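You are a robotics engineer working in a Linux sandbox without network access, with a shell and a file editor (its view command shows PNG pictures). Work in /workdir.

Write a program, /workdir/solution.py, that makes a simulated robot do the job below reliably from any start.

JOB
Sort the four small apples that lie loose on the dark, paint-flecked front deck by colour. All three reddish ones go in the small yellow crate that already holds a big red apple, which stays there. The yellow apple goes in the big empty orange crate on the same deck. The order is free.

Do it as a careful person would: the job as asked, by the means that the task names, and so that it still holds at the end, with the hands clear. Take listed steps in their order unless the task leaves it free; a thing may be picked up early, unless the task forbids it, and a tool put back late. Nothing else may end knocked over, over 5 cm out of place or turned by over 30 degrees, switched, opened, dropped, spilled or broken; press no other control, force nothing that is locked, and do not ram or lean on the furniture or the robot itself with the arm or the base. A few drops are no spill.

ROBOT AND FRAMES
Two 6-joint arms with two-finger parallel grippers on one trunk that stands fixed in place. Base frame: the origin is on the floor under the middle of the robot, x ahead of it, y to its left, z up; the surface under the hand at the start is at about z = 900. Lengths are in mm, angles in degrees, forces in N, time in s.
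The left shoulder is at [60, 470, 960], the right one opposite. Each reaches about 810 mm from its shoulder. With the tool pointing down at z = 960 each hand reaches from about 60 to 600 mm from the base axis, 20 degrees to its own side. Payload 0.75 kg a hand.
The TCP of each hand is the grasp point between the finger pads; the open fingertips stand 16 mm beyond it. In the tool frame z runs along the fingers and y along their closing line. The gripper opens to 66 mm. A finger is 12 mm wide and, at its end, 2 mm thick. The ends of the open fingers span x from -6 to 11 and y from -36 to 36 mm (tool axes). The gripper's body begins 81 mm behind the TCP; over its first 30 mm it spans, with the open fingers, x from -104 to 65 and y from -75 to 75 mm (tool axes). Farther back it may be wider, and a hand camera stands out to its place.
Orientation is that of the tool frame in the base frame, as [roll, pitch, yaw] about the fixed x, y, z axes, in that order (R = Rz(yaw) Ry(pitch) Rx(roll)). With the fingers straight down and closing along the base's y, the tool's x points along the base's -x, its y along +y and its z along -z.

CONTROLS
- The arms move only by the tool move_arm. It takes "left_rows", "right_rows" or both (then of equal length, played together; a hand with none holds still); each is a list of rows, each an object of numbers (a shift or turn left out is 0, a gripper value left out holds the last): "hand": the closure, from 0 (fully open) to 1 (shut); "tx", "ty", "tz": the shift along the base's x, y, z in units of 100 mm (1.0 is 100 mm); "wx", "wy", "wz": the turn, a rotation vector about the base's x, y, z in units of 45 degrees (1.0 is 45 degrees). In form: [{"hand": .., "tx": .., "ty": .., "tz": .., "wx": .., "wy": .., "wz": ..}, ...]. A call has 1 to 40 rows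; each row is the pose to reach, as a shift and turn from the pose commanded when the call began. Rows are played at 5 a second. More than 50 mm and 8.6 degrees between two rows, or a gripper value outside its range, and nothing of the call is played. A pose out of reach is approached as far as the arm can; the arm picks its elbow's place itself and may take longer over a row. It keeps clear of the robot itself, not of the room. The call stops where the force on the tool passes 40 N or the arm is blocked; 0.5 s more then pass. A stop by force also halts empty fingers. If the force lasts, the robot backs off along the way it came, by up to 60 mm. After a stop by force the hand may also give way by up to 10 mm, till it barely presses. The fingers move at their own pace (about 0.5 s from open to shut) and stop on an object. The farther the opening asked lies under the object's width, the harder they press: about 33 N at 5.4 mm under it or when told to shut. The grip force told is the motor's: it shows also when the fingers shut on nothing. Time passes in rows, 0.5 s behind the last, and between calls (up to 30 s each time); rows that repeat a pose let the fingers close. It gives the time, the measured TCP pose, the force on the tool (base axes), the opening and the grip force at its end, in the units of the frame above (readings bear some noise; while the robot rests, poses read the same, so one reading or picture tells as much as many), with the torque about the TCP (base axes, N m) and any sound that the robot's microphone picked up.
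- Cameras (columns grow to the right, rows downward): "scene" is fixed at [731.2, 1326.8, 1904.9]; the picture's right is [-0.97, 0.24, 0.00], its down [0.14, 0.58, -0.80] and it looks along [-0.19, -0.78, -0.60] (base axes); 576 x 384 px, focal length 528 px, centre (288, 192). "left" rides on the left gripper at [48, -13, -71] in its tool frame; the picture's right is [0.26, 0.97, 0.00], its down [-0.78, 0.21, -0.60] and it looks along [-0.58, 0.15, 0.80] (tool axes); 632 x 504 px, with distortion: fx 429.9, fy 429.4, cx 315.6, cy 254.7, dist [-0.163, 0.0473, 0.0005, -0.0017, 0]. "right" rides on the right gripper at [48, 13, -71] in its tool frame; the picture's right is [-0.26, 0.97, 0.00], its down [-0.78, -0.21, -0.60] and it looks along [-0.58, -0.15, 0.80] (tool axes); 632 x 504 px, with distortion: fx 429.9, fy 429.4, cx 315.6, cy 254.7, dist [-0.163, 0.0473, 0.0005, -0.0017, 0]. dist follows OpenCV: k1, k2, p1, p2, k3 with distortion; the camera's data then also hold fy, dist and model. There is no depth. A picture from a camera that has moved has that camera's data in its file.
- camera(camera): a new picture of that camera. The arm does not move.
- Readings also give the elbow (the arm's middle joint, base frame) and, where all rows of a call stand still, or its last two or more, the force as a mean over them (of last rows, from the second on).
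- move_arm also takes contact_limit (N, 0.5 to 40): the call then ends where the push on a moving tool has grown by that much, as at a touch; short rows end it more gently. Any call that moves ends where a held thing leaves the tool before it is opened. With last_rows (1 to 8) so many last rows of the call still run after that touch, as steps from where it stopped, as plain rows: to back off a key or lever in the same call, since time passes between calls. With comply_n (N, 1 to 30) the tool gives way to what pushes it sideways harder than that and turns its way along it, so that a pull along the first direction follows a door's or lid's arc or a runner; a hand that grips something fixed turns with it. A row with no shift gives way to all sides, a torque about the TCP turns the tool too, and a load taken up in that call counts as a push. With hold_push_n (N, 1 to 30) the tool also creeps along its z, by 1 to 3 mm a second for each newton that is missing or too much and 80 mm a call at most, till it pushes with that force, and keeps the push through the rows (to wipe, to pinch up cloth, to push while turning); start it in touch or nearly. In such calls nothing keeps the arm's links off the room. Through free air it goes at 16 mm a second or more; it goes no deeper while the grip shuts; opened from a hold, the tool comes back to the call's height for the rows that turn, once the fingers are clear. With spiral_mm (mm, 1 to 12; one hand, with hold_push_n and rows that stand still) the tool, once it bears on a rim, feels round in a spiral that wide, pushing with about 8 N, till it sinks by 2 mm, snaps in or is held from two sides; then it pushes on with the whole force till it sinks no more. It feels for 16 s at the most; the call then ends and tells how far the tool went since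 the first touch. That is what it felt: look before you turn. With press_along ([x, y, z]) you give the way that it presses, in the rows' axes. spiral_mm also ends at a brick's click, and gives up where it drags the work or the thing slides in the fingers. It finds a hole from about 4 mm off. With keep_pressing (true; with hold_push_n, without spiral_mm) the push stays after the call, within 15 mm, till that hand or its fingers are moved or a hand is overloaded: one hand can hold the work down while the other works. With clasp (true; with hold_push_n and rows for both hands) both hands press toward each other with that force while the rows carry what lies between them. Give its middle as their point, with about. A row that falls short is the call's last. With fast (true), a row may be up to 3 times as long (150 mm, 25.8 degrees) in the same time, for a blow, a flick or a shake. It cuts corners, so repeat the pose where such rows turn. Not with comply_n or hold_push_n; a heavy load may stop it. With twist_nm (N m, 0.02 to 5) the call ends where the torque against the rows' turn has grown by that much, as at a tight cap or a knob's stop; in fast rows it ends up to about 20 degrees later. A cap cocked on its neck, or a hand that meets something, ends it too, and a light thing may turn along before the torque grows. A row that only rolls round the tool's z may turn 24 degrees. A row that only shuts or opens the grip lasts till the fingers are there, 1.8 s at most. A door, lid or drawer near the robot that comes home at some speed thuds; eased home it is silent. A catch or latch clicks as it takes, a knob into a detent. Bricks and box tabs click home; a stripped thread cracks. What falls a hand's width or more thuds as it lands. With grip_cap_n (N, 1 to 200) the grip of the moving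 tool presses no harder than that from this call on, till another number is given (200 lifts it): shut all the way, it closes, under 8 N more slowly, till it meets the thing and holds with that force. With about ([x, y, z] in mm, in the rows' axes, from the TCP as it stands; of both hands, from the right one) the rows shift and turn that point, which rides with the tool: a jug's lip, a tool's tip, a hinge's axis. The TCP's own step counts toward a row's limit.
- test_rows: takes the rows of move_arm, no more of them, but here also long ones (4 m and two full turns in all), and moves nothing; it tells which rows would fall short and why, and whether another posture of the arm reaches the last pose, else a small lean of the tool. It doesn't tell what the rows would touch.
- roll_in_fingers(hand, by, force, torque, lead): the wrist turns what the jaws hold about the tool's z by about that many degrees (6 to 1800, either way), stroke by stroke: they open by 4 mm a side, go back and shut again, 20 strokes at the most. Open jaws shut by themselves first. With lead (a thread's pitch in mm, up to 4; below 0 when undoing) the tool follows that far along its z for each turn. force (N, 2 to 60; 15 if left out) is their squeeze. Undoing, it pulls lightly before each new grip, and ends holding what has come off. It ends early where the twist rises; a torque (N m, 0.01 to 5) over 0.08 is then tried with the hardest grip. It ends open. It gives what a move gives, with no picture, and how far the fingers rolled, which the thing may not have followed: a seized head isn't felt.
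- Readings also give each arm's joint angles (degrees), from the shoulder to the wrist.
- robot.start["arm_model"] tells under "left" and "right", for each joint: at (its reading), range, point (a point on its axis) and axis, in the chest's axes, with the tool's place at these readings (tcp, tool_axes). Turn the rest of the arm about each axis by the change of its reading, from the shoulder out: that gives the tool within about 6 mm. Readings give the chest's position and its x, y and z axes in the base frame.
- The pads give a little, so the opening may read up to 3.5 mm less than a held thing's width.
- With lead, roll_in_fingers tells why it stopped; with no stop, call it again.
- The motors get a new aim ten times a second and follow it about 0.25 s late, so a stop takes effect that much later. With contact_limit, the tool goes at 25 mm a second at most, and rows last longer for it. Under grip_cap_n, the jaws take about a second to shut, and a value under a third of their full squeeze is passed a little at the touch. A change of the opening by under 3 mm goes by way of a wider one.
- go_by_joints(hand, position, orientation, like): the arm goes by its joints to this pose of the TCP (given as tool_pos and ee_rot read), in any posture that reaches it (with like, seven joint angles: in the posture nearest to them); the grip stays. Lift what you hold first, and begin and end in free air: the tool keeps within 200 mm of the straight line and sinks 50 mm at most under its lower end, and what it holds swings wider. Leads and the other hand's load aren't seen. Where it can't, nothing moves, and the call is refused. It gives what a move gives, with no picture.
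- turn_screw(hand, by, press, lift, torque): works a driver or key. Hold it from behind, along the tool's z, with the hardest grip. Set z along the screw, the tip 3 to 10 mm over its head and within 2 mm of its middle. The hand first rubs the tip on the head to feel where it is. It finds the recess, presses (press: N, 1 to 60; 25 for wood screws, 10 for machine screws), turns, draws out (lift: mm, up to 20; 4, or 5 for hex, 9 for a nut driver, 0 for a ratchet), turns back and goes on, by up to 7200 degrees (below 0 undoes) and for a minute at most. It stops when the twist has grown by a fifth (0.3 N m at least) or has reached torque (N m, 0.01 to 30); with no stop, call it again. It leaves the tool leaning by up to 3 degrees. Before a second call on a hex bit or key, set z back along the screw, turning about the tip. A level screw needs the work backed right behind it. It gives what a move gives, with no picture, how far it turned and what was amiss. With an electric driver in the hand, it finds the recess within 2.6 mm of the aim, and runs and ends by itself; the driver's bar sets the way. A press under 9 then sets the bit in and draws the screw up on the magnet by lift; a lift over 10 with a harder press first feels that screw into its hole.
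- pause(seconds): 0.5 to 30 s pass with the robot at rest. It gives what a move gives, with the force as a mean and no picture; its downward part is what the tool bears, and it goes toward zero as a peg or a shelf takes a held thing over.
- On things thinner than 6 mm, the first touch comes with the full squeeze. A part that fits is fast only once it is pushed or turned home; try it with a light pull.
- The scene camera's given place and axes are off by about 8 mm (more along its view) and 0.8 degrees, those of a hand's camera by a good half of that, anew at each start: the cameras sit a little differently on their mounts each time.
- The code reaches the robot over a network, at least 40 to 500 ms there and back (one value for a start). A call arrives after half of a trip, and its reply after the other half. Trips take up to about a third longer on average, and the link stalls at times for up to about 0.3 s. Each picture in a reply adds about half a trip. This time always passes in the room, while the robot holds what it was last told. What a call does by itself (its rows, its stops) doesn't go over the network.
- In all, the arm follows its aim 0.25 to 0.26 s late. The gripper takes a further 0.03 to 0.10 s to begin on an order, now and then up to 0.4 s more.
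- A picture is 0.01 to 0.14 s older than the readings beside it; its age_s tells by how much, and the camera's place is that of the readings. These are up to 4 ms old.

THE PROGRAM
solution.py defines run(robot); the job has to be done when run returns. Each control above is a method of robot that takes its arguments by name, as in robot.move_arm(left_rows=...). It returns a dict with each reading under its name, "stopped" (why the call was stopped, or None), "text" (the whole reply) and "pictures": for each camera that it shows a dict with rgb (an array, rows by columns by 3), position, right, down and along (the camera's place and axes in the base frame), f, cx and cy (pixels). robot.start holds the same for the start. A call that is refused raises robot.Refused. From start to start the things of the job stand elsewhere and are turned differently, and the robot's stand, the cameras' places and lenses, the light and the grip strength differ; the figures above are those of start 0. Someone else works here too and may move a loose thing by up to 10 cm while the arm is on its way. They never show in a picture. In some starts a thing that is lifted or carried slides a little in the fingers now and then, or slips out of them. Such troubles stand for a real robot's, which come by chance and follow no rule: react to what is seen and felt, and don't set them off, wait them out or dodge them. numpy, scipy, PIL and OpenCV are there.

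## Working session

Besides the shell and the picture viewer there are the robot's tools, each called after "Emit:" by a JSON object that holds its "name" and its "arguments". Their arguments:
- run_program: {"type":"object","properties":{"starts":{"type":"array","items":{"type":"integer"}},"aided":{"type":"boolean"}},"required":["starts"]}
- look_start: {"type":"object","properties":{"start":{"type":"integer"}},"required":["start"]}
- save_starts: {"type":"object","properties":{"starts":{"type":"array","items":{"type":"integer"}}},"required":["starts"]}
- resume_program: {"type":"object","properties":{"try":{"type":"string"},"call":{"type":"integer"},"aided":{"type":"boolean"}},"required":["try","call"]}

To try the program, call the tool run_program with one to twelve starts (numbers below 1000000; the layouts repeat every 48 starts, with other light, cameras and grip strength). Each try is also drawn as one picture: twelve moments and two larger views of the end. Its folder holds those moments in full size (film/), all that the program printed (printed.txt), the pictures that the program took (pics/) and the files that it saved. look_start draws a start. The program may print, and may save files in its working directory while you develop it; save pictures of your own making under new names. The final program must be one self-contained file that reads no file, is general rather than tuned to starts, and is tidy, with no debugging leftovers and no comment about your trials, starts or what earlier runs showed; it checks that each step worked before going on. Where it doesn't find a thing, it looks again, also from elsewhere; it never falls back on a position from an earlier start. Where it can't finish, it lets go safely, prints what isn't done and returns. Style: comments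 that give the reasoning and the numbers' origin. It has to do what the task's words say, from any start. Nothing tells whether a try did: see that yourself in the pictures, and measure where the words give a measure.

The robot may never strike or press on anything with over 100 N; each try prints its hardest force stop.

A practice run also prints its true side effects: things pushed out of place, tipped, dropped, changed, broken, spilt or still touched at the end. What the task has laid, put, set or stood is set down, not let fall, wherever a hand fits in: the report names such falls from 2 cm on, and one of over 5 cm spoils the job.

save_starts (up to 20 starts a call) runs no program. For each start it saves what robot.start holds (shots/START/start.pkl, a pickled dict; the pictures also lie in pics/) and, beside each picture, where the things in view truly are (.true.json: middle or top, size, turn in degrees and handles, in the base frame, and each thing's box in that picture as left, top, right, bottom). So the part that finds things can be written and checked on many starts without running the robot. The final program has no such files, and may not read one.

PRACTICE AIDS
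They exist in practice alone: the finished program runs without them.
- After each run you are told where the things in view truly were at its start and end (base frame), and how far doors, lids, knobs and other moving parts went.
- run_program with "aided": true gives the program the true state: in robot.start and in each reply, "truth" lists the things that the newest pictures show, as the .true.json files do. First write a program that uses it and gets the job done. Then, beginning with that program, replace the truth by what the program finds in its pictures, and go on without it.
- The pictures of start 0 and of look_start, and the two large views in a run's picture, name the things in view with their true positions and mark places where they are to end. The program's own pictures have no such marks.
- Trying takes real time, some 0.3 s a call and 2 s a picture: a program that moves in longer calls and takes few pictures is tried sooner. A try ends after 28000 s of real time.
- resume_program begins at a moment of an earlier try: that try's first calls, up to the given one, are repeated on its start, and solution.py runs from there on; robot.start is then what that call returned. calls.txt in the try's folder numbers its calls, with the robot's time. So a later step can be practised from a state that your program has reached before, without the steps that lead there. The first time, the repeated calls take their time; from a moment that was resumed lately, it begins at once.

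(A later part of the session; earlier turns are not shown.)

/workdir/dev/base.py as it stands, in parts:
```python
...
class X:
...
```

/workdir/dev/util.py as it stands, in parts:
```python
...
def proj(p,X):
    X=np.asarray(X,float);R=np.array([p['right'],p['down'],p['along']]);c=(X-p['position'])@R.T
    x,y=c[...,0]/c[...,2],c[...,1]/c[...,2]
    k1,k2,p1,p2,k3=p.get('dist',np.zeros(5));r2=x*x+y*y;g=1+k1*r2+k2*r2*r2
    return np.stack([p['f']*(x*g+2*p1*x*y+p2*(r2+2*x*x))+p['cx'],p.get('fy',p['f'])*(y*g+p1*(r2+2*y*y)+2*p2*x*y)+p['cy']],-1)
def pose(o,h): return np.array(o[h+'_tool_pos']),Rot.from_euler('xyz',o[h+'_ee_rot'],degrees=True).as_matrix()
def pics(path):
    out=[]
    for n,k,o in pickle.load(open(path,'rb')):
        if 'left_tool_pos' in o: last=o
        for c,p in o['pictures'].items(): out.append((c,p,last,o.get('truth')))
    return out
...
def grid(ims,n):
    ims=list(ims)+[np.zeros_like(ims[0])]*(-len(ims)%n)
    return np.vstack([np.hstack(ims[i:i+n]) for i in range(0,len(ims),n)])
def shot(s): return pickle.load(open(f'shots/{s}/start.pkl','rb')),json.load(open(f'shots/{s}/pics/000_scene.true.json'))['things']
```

```bash
cd /workdir; python3 - <<'E'
import pickle
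L=pickle.load(open('runs/003_start6/log.pkl','rb'))
base=set(L[2][2])
for n,k,o in L:
    if n=='move_arm':
        ex={a:o[a] for a in o if a not in base and 'allow' not in a}
        if ex or o['stopped']: print(o['time_s'],ex,o['stopped'])
E
ls runs/003_start6/film runs/003_start6/pics | tr '\n' ' ' | sed 's/[0-9_a-z]*.json//g'
```

```text
34.7 {'left hand out of reach, approached as far as the arm can': 'row 5 (row 5: joint 5 at its end (1 is at the shoulder); short by 7.0 mm and 1.0 degrees)'} None
runs/003_start6/film: 00_0s.png 01_6s.png 02_14s.png 03_22s.png 04_28s.png 05_33s.png 06_33s.png 07_39s.png 08_45s.png 09_51s.png 10_51s.png 11_51s.png  runs/003_start6/pics:  000_left.png  000_right.png  000_scene.png  003_right.png  006_right.png  008_right.png  011_right.png  013_right.png  015_right.png  018_right.png  020_right.png  023_right.png  025_right.png  029_left.png  031_left.png  034_left.png  036_left.png  039_left.png  041_left.png  044_scene.png 
```

View /workdir/runs/003_start6/film.png

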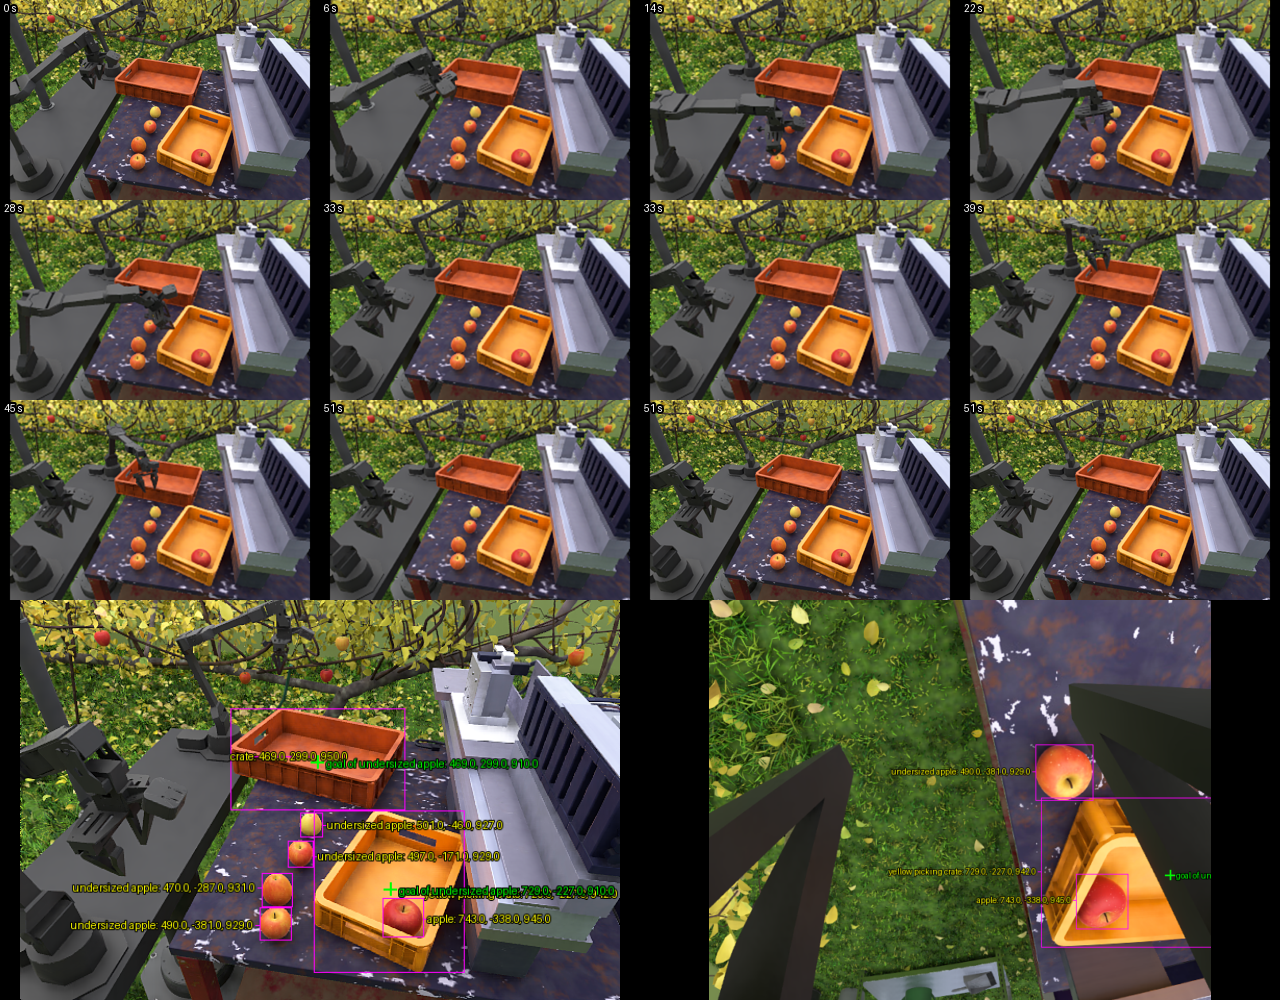

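```bash
cd /workdir; cat > dev/posefit.py <<'E'
import sys;sys.path.insert(0,'/workdir/dev')
from util import *
from scipy.optimize import least_squares
from scipy.ndimage import map_coordinates,gaussian_filter1d
np.set_printoptions(suppress=True,linewidth=200,precision=2)
def rrect(hx,hy,r,step=8):
    P=[];N=[]
    for k,(sx,sy) in enumerate([(1,1),(-1,1),(-1,-1),(1,-1)]):
        c=np.array([sx*(hx-r),sy*(hy-r)])
        for a in np.linspace(k*np.pi/2,(k+1)*np.pi/2,6): P.append(c+r*np.array([np.cos(a),np.sin(a)]))
    return np.array(P)
def body(t,g=(0,0,25)):
    c=np.array(t['centre']);s=np.array(t['size'])/2
    R=Rot.from_euler('z',t['yaw'],degrees=True).as_matrix()
    return np.vstack([np.c_[rrect(s[0]-i,s[1]-i,g[2]),np.full(24,z)] for i,z in zip(g[:2],t['foot_top_z'])])@R.T+[c[0],c[1],0]
def moved(p,x):
    R=Rot.from_rotvec(np.radians(x[3:6])).as_matrix();q=dict(p);q['position']=p['position']+x[:3]
    for k in('right','down','along'):q[k]=R@p[k]
    return q
def contour(p,t):
    c=np.array(t['centre']);Rc=np.array([p['right'],p['down'],p['along']])
    if 'apple' in t['name']:
        d=c-p['position'];D=np.linalg.norm(d);d/=D;u=np.cross(d,[0,1,0]);u/=np.linalg.norm(u);v=np.cross(d,u);a=np.linspace(0,6.28,40)[:,None];r=np.mean(t['size'])/2
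        return c+(u*np.cos(a)+v*np.sin(a))*r/np.sqrt(1-(r/D)**2),-u*np.sin(a)+v*np.cos(a)
    B=body(t);d=B-p['position'];i=cv2.convexHull((d[:,:2]/-d[:,2:]*1000).astype('f4'),returnPoints=False,clockwise=True)[:,0];X=[];T=[]
    for a,b in zip(B[i],B[np.roll(i,-1)]):
        n=int(np.linalg.norm(b-a)/8)+1;X+=list(a+(b-a)*((np.arange(n)+.5)/n)[:,None]);T+=[(b-a)/np.linalg.norm(b-a)]*n
    return np.array(X),np.array(T)
def fit(p,things,fm,x=None):
    im=cv2.GaussianBlur(p['rgb'].astype('f4'),(0,0),.8);W=im[...,0]-im[...,2];H,Wd=W.shape
    warm=(W>65)&(im[...,0]>im[...,1]*.95)
    x=np.zeros(6) if x is None else x
    for rng in (45,30,20,12,8,5,4):
        q=moved(p,x);XT=[contour(q,t) for t in things if t['name']!='apple'];X=np.vstack([a for a,b in XT]);T=np.vstack([b for a,b in XT])
        c=(X-q['position'])@np.array([q['right'],q['down'],q['along']]).T;ok=(c[:,2]>10)&(np.hypot(c[:,0],c[:,1])<1.2*c[:,2]);X,T=X[ok],T[ok]
        uv=proj(q,X);t=proj(q,X+T)-uv;t/=np.linalg.norm(t,axis=1)[:,None];n=np.c_[t[:,1],-t[:,0]]
        s=np.arange(-rng-4,rng+4.1,.5);P=uv[:,None]+n[:,None]*s[:,None];co=[P[...,1],P[...,0]]
        pr=map_coordinates(W,co,order=1);wm=map_coordinates(warm.astype('f4'),co,order=1);f=map_coordinates(fm.astype('f4'),co,order=1,cval=1)
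        g=-gaussian_filter1d(pr,1.5,axis=1,order=1)[:,8:-8]*(wm[:,:-16]>.5)*(wm[:,16:]<.5)*(f[:,16:]<.1)*(f[:,8:-8]<.1)
        j=g.argmax(1);ok=g.max(1)>5;E=uv+n*s[8:-8][j][:,None];X,E,n=X[ok],E[ok],n[ok]
        r=least_squares(lambda x:np.r_[((proj(moved(p,x),X)-E)*n).sum(1),x[:3]/30*rng/4,x[3:]/8*rng/4],x,loss='cauchy',f_scale=rng/4);x=r.x
    sd=np.sqrt(np.diag(np.linalg.inv(r.jac.T@r.jac)))*2
    return x,sd,len(X),np.median(abs(r.fun)),E
def fingermask(ps):
    m=np.max([cv2.GaussianBlur(p['rgb'].astype('f4'),(0,0),1).max(2) for p in ps],0)
    return cv2.dilate(cv2.morphologyEx((m<88).astype('u1'),cv2.MORPH_OPEN,np.ones((5,5))),np.ones((5,5)))
if __name__=='__main__':
  for run in sys.argv[1:]:
    P=pics(f'runs/{run}/log.pkl');out=[]
    for h in('right','left'):
        Q=[x for x in P if x[0]==h];fm=fingermask([x[1] for x in Q])
        for c,p,o,t in Q:
            x,sd,n,e,E=fit(p,t,fm);T,R=pose(o,h);dR=Rot.from_rotvec(np.radians(x[3:])).as_matrix()
            dt=p['position']+x[:3]+dR@(T-p['position'])-T
            out.append((c,p,o,t,x,sd))
            if sd[:3].max()<4: print(run[-2:],h[0],T.round(),'dTCP',dt.round(1),'rot_w',x[3:].round(1),'rot_tool',(x[3:]@R).round(1),'sd %.1f e %.2f'%(sd[:3].max(),e))
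    pickle.dump(out,open(f'runs/{run}/fit.pkl','wb'))
E
python3 dev/posefit.py 003_start0 003_start1 003_start5 003_start6
```

```text
t0 r [ 302. -186. 1187.] dTCP [-7.9 -5.9 -6.2] rot_w [-0.7 -1.1 -1.1] rot_tool [ 0.7 -1.1  1.1] sd 2.6 e 0.40
t0 r [ 386. -234. 1182.] dTCP [-7.3 -2.1 -8. ] rot_w [-0.7 -1.3 -1.6] rot_tool [ 1.3 -0.7  1.6] sd 2.3 e 1.05
t0 r [ 424. -210. 1132.] dTCP [  3.    0.8 -10.4] rot_w [-0.1  0.2 -1.2] rot_tool [-0.2  0.1  1.2] sd 3.2 e 0.77
t0 r [ 484. -260. 1033.] dTCP [  2.3 -12.3 -12.8] rot_w [ 4.5 -0.5  2.4] rot_tool [-3.8 -2.4 -2.5] sd 2.5 e 0.48
t0 r [ 472. -176. 1041.] dTCP [ 1.5 -2.4  0.8] rot_w [-0.9  0.1 -1.9] rot_tool [0.9 0.  1.9] sd 1.2 e 0.78
t0 r [ 459. -182. 1026.] dTCP [-5.3 -5.5 -3. ] rot_w [-0.4 -0.5 -1. ] rot_tool [ 0.9 -0.2  0.8] sd 1.2 e 0.68
t0 r [ 472. -175. 1041.] dTCP [13.5  3.6  2.8] rot_w [-1.8  5.6 -1.2] rot_tool [-5.6 -1.8  1.2] sd 3.0 e 0.65
t0 r [ 460.  -99. 1023.] dTCP [-1.7 -3.7  4. ] rot_w [-1.7 -0.  -1.3] rot_tool [1.5 1.2 1.2] sd 1.1 e 0.95
t0 l [ 412.  135. 1145.] dTCP [-8.7  4.  -4.6] rot_w [-1.7  0.9  1.8] rot_tool [ 1.1 -0.5 -2.3] sd 2.8 e 0.55
t0 l [ 412.  133. 1146.] dTCP [  1.5 -10.7 -14.9] rot_w [0.4 0.6 2. ] rot_tool [-0.9 -0.  -1.9] sd 3.1 e 0.59
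t0 l [ 472.   75. 1021.] dTCP [ -1.1   5.5 -11.4] rot_w [-2.5  0.4  1.7] rot_tool [ 1.4 -1.4 -2.3] sd 2.3 e 0.90
t0 l [ 464.   85. 1004.] dTCP [-7.2 -0.9 -5.2] rot_w [-0.2  0.   3.6] rot_tool [-1.3 -0.9 -3.3] sd 1.6 e 1.01
t1 r [ 255. -139. 1187.] dTCP [  1.4  -8.7 -10.8] rot_w [-2.5 -1.1 -4.2] rot_tool [ 2.5 -1.1  4.2] sd 2.2 e 0.78
t1 r [ 405. -252. 1182.] dTCP [  0.2  -4.4 -12.7] rot_w [-1.6 -0.7 -4.2] rot_tool [1.9 0.2 4.1] sd 2.2 e 1.03
t1 r [ 446. -228. 1132.] dTCP [ 4.8 -0.6  2. ] rot_w [-2.3  0.7 -4.2] rot_tool [-0.7  2.3  4.2] sd 1.9 e 1.02
t1 r [ 502. -303. 1036.] dTCP [  2.8  -3.7 -14.7] rot_w [-2.1 -0.5 -5. ] rot_tool [2.  0.2 5. ] sd 2.9 e 0.97
t1 r [ 492. -197. 1040.] dTCP [  4.5  -8.6 -10.3] rot_w [-1.7 -0.3 -5.9] rot_tool [ 1.8 -0.7  5.9] sd 1.5 e 0.75
t1 r [ 500. -190. 1023.] dTCP [-1.5 -3.3 -5.3] rot_w [-1.   0.7 -4. ] rot_tool [1.7 1.1 3.6] sd 1.2 e 0.48
t1 r [ 493. -197. 1041.] dTCP [ 9.  -0.7 -5.7] rot_w [-0.7  3.3 -3.9] rot_tool [-3.1 -1.2  3.9] sd 1.6 e 1.07
t1 r [ 469. -110. 1024.] dTCP [ 7.9 -8.4 -1.4] rot_w [-2.4  0.6 -3.4] rot_tool [1.8 2.  3.2] sd 1.6 e 1.05
t1 l [ 301.  470. 1183.] dTCP [-6.3  3.2 -9.7] rot_w [-1.2 -3.4 -1.2] rot_tool [ 1.1 -3.4  1.2] sd 2.5 e 0.41
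t1 l [ 424.  465. 1242.] dTCP [-3.9 -6.7  4.2] rot_w [-0.4 -2.3 -0.6] rot_tool [ 0.4 -2.3  0.5] sd 3.1 e 0.03
t1 l [ 576.  463. 1134.] dTCP [-4.2 -4.7  4.6] rot_w [-0.4 -2.2 -0.2] rot_tool [-0.7 -2.2  0.1] sd 3.3 e 0.02
t1 l [ 425.  125. 1160.] dTCP [-6.8 -5.5  9.1] rot_w [-1.6 -0.8 -0.3] rot_tool [ 0.6 -1.7  0. ] sd 3.5 e 0.99
t1 l [ 426.  125. 1158.] dTCP [  5.7 -22.7  -3.4] rot_w [ 0.5 -1.  -0.1] rot_tool [-0.4 -0.9  0.5] sd 1.8 e 0.62
t1 l [ 484.   70. 1034.] dTCP [-7.2 -3.2  6.2] rot_w [-2.4 -0.9  0.1] rot_tool [ 1.1 -2.3 -0.5] sd 1.7 e 0.89
t1 l [ 478.   75. 1017.] dTCP [-10.9  -8.9  11.8] rot_w [ 0.8 -1.6  0.3] rot_tool [-1.1 -1.4  0.5] sd 2.0 e 1.15
t5 r [ 275. -223. 1188.] dTCP [-9.   2.5  5.9] rot_w [1.  1.1 4.1] rot_tool [-1.   1.1 -4.1] sd 2.3 e 1.38
t5 r [ 376. -226. 1181.] dTCP [-6.  -4.8  5.3] rot_w [1.7 0.5 4. ] rot_tool [-1.6 -0.6 -4. ] sd 1.6 e 1.08
t5 r [ 348. -249. 1171.] dTCP [-13.2   9.7   0.7] rot_w [-0.1 -0.2  4. ] rot_tool [-0.2  0.3 -4. ] sd 3.7 e 0.70
t5 r [ 377. -227. 1131.] dTCP [-0.3 -5.   7.6] rot_w [1.4 0.9 3.3] rot_tool [-0.8 -1.5 -3.4] sd 2.5 e 0.79
t5 r [ 378. -339. 1034.] dTCP [  1.1 -14.7 -11.8] rot_w [11.1  2.9  2.8] rot_tool [-11.3  -1.7  -3.1] sd 1.9 e 0.83
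t5 r [ 374. -226. 1042.] dTCP [1.2 0.6 1.7] rot_w [1.8 4.5 3.3] rot_tool [-1.6  4.6 -3.2] sd 2.3 e 1.00
t5 r [ 347. -248. 1034.] dTCP [-10.5  -5.8  -4. ] rot_w [ 0.9 -1.   2.2] rot_tool [-0.8 -1.3 -2.1] sd 1.2 e 0.78
t5 r [ 376. -227. 1042.] dTCP [ 3.7 -5.6  4.4] rot_w [2.3 2.  3.1] rot_tool [-0.2 -3.  -3.1] sd 1.9 e 0.85
t5 r [ 372. -148. 1039.] dTCP [-8.5 -3.1 -8.4] rot_w [ 1.5 -1.1  2.4] rot_tool [-0.6 -1.8 -2.3] sd 1.1 e 0.92
t5 r [ 564. -256. 1121.] dTCP [-4.   2.3  3.9] rot_w [-0.4 -0.1  2.9] rot_tool [-0.7  0.1 -2.8] sd 2.6 e 0.49
t5 r [ 496. -288. 1199.] dTCP [-5.8  7.   6. ] rot_w [-0.4  0.1  3.1] rot_tool [-0.6  0.7 -3. ] sd 3.1 e 0.47
t5 l [ 406.  394. 1245.] dTCP [ 3.6  1.1 -5.1] rot_w [-0.4  0.5 -0.8] rot_tool [0.6 0.4 0.7] sd 2.6 e 0.05
t5 l [ 298.   77. 1170.] dTCP [ 5.5 -3.1 -9.6] rot_w [-0.2  0.4 -0.9] rot_tool [0.6 0.  0.8] sd 1.8 e 1.14
t5 l [ 299.   77. 1169.] dTCP [  4.1  -2.  -13.1] rot_w [ 0.4  0.3 -0.4] rot_tool [-0.3  0.5  0.4] sd 2.1 e 0.85
t5 l [ 344.    1. 1035.] dTCP [ 8.4 -5.  -6. ] rot_w [ 1.1  1.7 -0.4] rot_tool [0.9 1.8 0.2] sd 1.7 e 0.98
t5 l [ 343.    6. 1018.] dTCP [ 9.1 -1.2 -8.5] rot_w [-1.   0.9  1.3] rot_tool [ 0.6 -0.1 -1.8] sd 1.2 e 0.86
t6 r [ 290. -204. 1188.] dTCP [-3.9 -2.  -3.1] rot_w [ 3.2 -0.2  1.6] rot_tool [-3.2 -0.3 -1.6] sd 2.7 e 0.98
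t6 r [ 427. -306. 1180.] dTCP [-4.9  2.4  0.4] rot_w [ 2.7 -1.5  1. ] rot_tool [-1.9 -2.4 -1. ] sd 2.2 e 0.71
t6 r [ 470. -289. 1131.] dTCP [ -6.9   4.7 -11.3] rot_w [ 4.3 -2.2  0.9] rot_tool [ 1.7 -4.5 -1.1] sd 2.0 e 1.12
t6 r [ 490. -381. 1029.] dTCP [ 11.  -12.8 -13.8] rot_w [11.8  1.1 -0.1] rot_tool [-11.8  -1.4  -0.3] sd 1.8 e 1.25
t6 r [ 467. -289. 1040.] dTCP [ 0.8 -1.9  0.5] rot_w [ 3.3 -1.2  0.6] rot_tool [-3.5 -0.3 -0.6] sd 2.2 e 0.84
t6 r [ 436. -303. 1032.] dTCP [-1.4  0.1  2.5] rot_w [ 3.  -1.7  0.4] rot_tool [-2.  -2.8  0.3] sd 1.7 e 0.51
t6 r [ 468. -290. 1041.] dTCP [-6.2 11.4 -3.7] rot_w [ 3.1 -0.8 -0.1] rot_tool [ 2.  -2.5 -0. ] sd 1.1 e 0.55
t6 r [ 477. -186. 1039.] dTCP [-0.4  2.6 -3.9] rot_w [ 4.2 -1.6  0.8] rot_tool [-2.7 -3.7 -0.4] sd 1.4 e 1.07
t6 l [ 398.   93. 1114.] dTCP [3.6 7.6 7.8] rot_w [-1.9  4.3  4.8] rot_tool [ 1.   1.4 -6.5] sd 2.1 e 1.44
t6 l [ 400.   92. 1115.] dTCP [11.   8.2 13.6] rot_w [-0.6  6.8  4.7] rot_tool [-2.1  4.  -6.9] sd 2.6 e 0.50
t6 l [ 450.   34. 1018.] dTCP [8.3 3.6 4.1] rot_w [-2.3  3.9  5.9] rot_tool [ 0.4  0.9 -7.4] sd 1.5 e 0.87
t6 l [ 454.   33. 1021.] dTCP [ 0.7  6.2 -0.4] rot_w [-1.4  3.2  5.7] rot_tool [-1.   0.7 -6.5] sd 1.1 e 1.08
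```

```bash
cd /workdir; python3 - <<'E'
import sys;sys.path.insert(0,'dev')
from posefit import *
def rect(run,i,name,z,sc):
    c,p,o,t,x,sd=pickle.load(open(f'runs/{run}/fit.pkl','rb'))[i];q=moved(p,x);k=[a for a in t if a['name']==name][0]
    a,b=np.meshgrid((np.arange(840)-420)/sc,(np.arange(620)-310)/sc)
    X=np.stack([a,b,0*a+z],-1)@Rot.from_euler('z',k['yaw'],degrees=True).as_matrix().T+[*k['centre'][:2],0]
    uv=proj(q,X).astype('f4');im=cv2.remap(p['rgb'][...,::-1],uv[...,0],uv[...,1],cv2.INTER_CUBIC)
    for ins in(0,10,20): cv2.polylines(im,[(rrect(k['size'][0]/2-ins,k['size'][1]/2-ins,30-ins)*sc+[420,310]).round().astype(int)],True,(255,0,0),1)
    return im
Y='yellow picking crate'
cv2.imwrite('g.png',grid([rect('003_start5',10,Y,985,2.2),rect('003_start5',10,Y,907,2.2),rect('003_start5',12,'crate',1000,1.6),rect('003_start5',12,'crate',907,1.6)],2))
E
```

```text
(no output)
```

View /workdir/g.png

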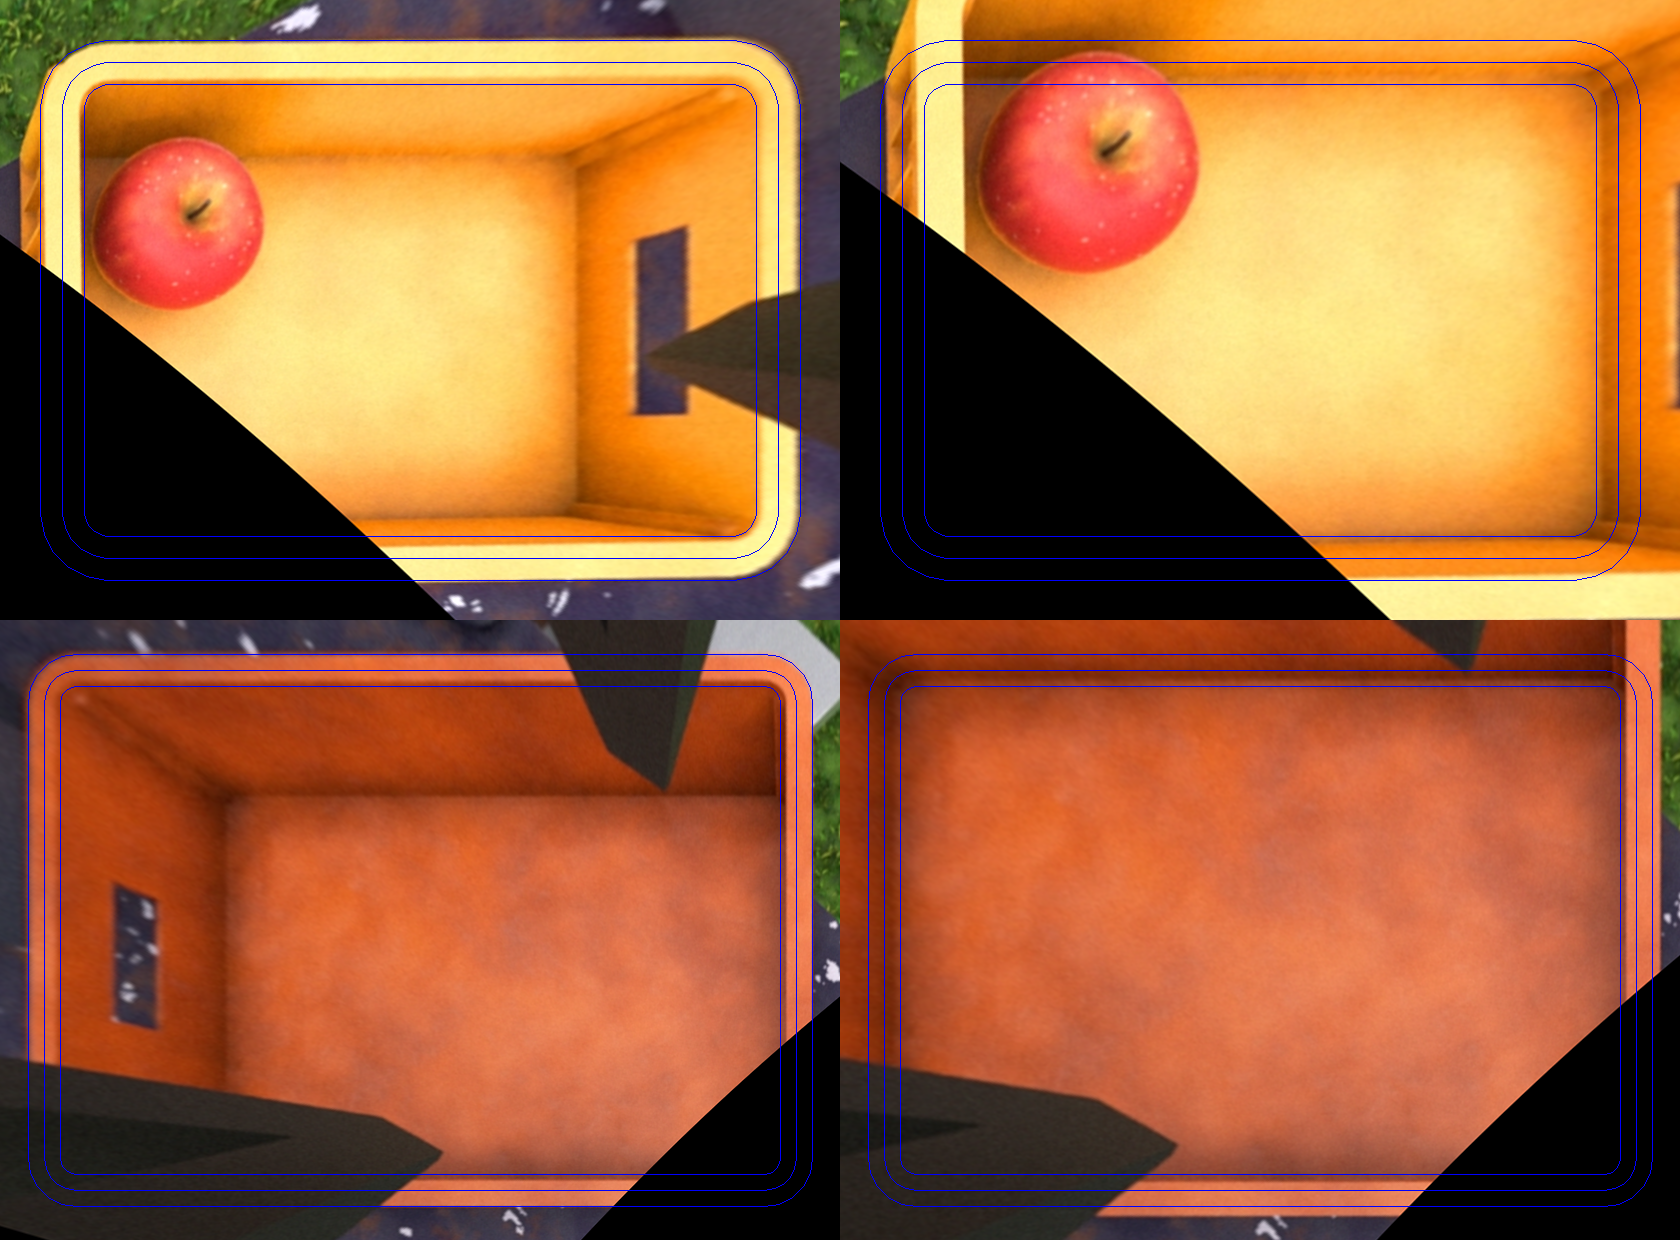

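```bash
cd /workdir; cat > dev/fingerfit.py <<'E'
import sys;sys.path.insert(0,'/workdir/dev')
from posefit import *
import glob
K=dict(f=429.9,fy=429.4,cx=315.6,cy=254.7,dist=[-0.163,0.0473,0.0005,-0.0017,0])
data=[];M={'left':[],'right':[]}
for s in range(20):
    d,t=shot(s)
    for h in M:
        p=d['pictures'][h];T,R=pose(d,h);M[h].append(np.r_[(p['position']-T)@R,p['right']@R,p['down']@R,p['along']@R])
        ps=[p]+[x[1] for f in glob.glob(f'runs/003_start{s}/log.pkl') for x in pics(f) if x[0]==h]
        data.append((s,h,np.mean([np.log(np.clip(cv2.GaussianBlur(p['rgb'].astype('f4'),(0,0),1).max(2),30,130)) for p in ps],0)))
for h in M:
    m=np.mean(M[h],0);print(h,np.round(m,4).tolist(),np.std(M[h],0)[:3]);M[h]=dict(K,position=m[:3],right=m[3:6],down=m[6:9],along=m[9:])
for x in pics('runs/003_start1/log.pkl')[1:9]:
    T,R=pose(x[2],x[0]);print(x[0],(x[1]['position']-T)@R,x[1]['along']@R*57.3)
def model(g):
    a=np.array([g[0],34+g[8],g[1]]);b=np.array([g[2],34,g[3]]);A=a+[g[4],g[5],-35];B=b+[g[6],g[7],-35];X=[];T=[]
    for sy in(1,-1):
        for u,v,n in((A,a,20),(a,b,8),(b,B,20)):
            f=np.linspace(.15,.85,n) if n==8 else np.linspace(.03,.97,n)
            X.append((u+(v-u)*f[:,None])*[1,sy,1]);T+=[sy*(v-u)*[1,sy,1]/100]*n
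    return np.vstack(X),np.array(T)
def un(q,g):
    X,T=model(g);uv=proj(q,X);t=proj(q,X+T)-uv;t/=np.linalg.norm(t,axis=1)[:,None];return uv,np.c_[-t[:,1],t[:,0]]
g=np.array([9,16,-2,16,13,12,-16,4,1.])
# rough start from hand-read points of one picture
def seg(P,E): return np.min(np.linalg.norm(P-E,axis=1))
def r0(g):
    a=np.array([g[0],34+g[8],g[1]]);b=np.array([g[2],34,g[3]]);f=np.linspace(0,1.6,3000)[:,None];A=a+f*[g[4],g[5],-35];B=b+f*[g[6],g[7],-35];q=moved(M['right'],np.r_[0,g[9],0,0,0,0]);m=[1,-1,1]
    return np.r_[proj(q,a)-(465,134),proj(q,b)-(467,171),proj(q,a*m)-(194,203),proj(q,b*m)-(204,238),seg(proj(q,A),(632,157)),seg(proj(q,B),(580,402)),seg(proj(q,A*m),(0,318)),seg(proj(q,B*m),(165,504))]
g=least_squares(r0,np.r_[g,0],diff_step=1e-2).x[:9];print(g)
xs=[]
G=np.stack(np.meshgrid(*[np.arange(-11,11.1,1)]*3),-1).reshape(-1,3)
for s,h,V in data:
    X,_=model(g);uv,n=un(M[h],g);P=proj(M[h],X[None]-G[:,None]);sm=lambda P:map_coordinates(V,[P[...,1],P[...,0]],order=0,cval=np.nan)
    sc=np.nan_to_num(np.clip(sm(P+4*n)-sm(P-4*n),-.3,.4)).mean(1);xs.append(np.r_[G[sc.argmax()],0,0,0])
xs=np.array(xs)
for rng in(8,5,3):
    obs=[]
    for (s,h,V),x in zip(data,xs):
        uv,n=un(moved(M[h],x),g);t=np.arange(-rng,rng+.1,.25);P=uv[:,None]+n[:,None]*t[:,None]
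        d=gaussian_filter1d(map_coordinates(V,[P[...,1],P[...,0]],order=1,cval=np.nan),3,axis=1,order=1,mode='nearest');ok=np.nan_to_num(d.max(1))>.012
        obs.append((uv+n*t[np.nan_to_num(d).argmax(1)][:,None],n,ok))
    def res(v):
        return np.concatenate([np.r_[((proj(moved(M[d[1]],x),model(v[:9])[0])-E)*n).sum(1)[ok],x[:3]/3,x[3:]/.3] for d,x,(E,n,ok) in zip(data,v[9:].reshape(-1,6),obs)])
    r=least_squares(res,np.r_[g,xs.ravel()],loss='soft_l1',max_nfev=8);g=r.x[:9];xs=r.x[9:].reshape(-1,6);print(g,np.median(abs(r.fun)))
for d,x,o in list(zip(data,xs,obs))[:14]: print(d[:2],x,o[2].sum())
print(xs.mean(0),xs.std(0),abs(xs).max(0),min(o[2].sum() for o in obs))
pickle.dump({d[:2]:x for d,x in zip(data,xs)},open('dev/mount.pkl','wb'))
E
time python3 dev/fingerfit.py
```

```text
left [48.1977, -12.7284, -70.3839, 0.2559, 0.9667, -0.0001, -0.7758, 0.2053, -0.5966, -0.5767, 0.1528, 0.8026] [0.41 0.36 0.2 ]
right [47.8709, 12.6832, -70.7135, -0.2561, 0.9666, -0.0004, -0.7756, -0.2058, -0.5967, -0.5769, -0.1525, 0.8024] [0.4  0.43 0.23]
right [ 48.87  12.98 -70.66] [-33.07  -8.66  45.99]
left [ 47.51 -12.7  -70.39] [-33.06   8.78  45.97]
right [ 48.49  13.05 -70.72] [-33.09  -8.7   45.96]
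right [ 48.38  12.6  -70.87] [-32.98  -8.72  46.04]
right [ 48.14  13.32 -70.61] [-33.16  -8.7   45.92]
right [ 48.7   12.99 -70.43] [-32.99  -8.67  46.04]
right [ 48.67  12.75 -70.96] [-33.02  -8.7   46.01]
right [ 48.66  13.38 -70.88] [-33.11  -8.77  45.94]
[  2.38  27.84  -3.82  20.06   0.29  40.36 -16.32   4.68   1.67]
[  4.23  24.08  -4.91  20.95  -0.16  39.09 -16.87   5.68   1.11] 0.6174127326466938
[  5.69  21.41  -4.61  20.88   8.21  11.44 -13.06   3.72   0.23] 0.2918039137356185
[  6.73  20.73  -3.45  19.99   7.86  12.77 -12.03   3.21   0.31] 0.26386127339790266
(0, 'left') [-1.27  1.02  3.61  0.02 -0.03  0.02] 96
(0, 'right') [ 0.82 -2.11 -1.05  0.08  0.04  0.23] 96
(1, 'left') [-0.24 -5.9  -2.15 -0.08 -0.07  0.11] 96
(1, 'right') [-1.19 -2.68  2.    0.4  -0.2  -0.14] 96
(2, 'left') [-0.38  0.7   0.27 -0.55 -0.28  0.06] 96
(2, 'right') [-1.11 -0.18 -1.88 -0.98 -0.14 -0.11] 93
(3, 'left') [ 0.38  5.3   2.08 -0.17  0.02  0.03] 95
(3, 'right') [-1.28  3.06  3.58  0.01  0.01  0.54] 91
(4, 'left') [ 1.05  1.86 -8.03  0.08  0.07 -0.32] 91
(4, 'right') [-5.19 -1.62  2.5  -0.03 -1.21  0.34] 88
(5, 'left') [-3.5   1.97  7.06 -0.55  0.03 -0.31] 95
(5, 'right') [ 6.13  2.65 -3.68  0.6   0.06 -0.01] 91
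(6, 'left') [-4.6   1.37 -2.77 -0.41 -0.22  0.1 ] 96
(6, 'right') [-7.21  0.45  0.84  0.08  0.16  0.7 ] 92
[-0.03 -0.02  0.49 -0.1  -0.02 -0.01] [3.49 2.53 4.65 0.34 0.27 0.26] [ 9.21  5.9  11.69  0.98  1.21  0.7 ] 83
real	0m51.503s
user	0m55.615s
sys	0m0.459s
```

```bash
cd /workdir; sed -i 's/^g=least_squares(r0.*/g=np.array([8,19,-2.5,19,9,12,-12,3.5,.8])/; s/for rng in(8,5,3)/for rng in(8,5,3,3)/' dev/fingerfit.py; cat >> dev/fingerfit.py <<'E'
ims=[]
for i in (1,8,9,14,21,27):
    s,h,V=data[i];im=np.ascontiguousarray((255*(shot(s)[0]['pictures'][h]['rgb'][...,::-1]/255)**.6).astype('u1'))
    for q in un(moved(M[h],xs[i]),g)[0]: cv2.circle(im,tuple(q.round().astype(int)),1,(0,0,255),-1)
    ims.append(im[80:400])
cv2.imwrite('g.png',grid(ims,2))
E
python3 dev/fingerfit.py | tail -n +11 | grep -v "^(" 
```

```text
[  8.34  19.62  -1.76  18.56   7.77  13.36 -11.95   3.18   0.41] 0.29615870772173863
[  6.75  20.6   -3.49  19.97   7.28  14.79 -12.17   3.29   0.26] 0.2677274336873272
[  6.78  20.54  -3.48  19.98   7.22  14.88 -12.1    3.24   0.24] 0.25516358400185407
[  6.77  20.56  -3.47  19.97   7.19  14.98 -12.16   3.27   0.24] 0.25610198670226314
[-0.04 -0.03  0.49 -0.11 -0.02 -0.01] [3.44 2.54 4.65 0.35 0.28 0.25] [ 9.07  5.76 11.66  1.06  1.18  0.67] 84
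```

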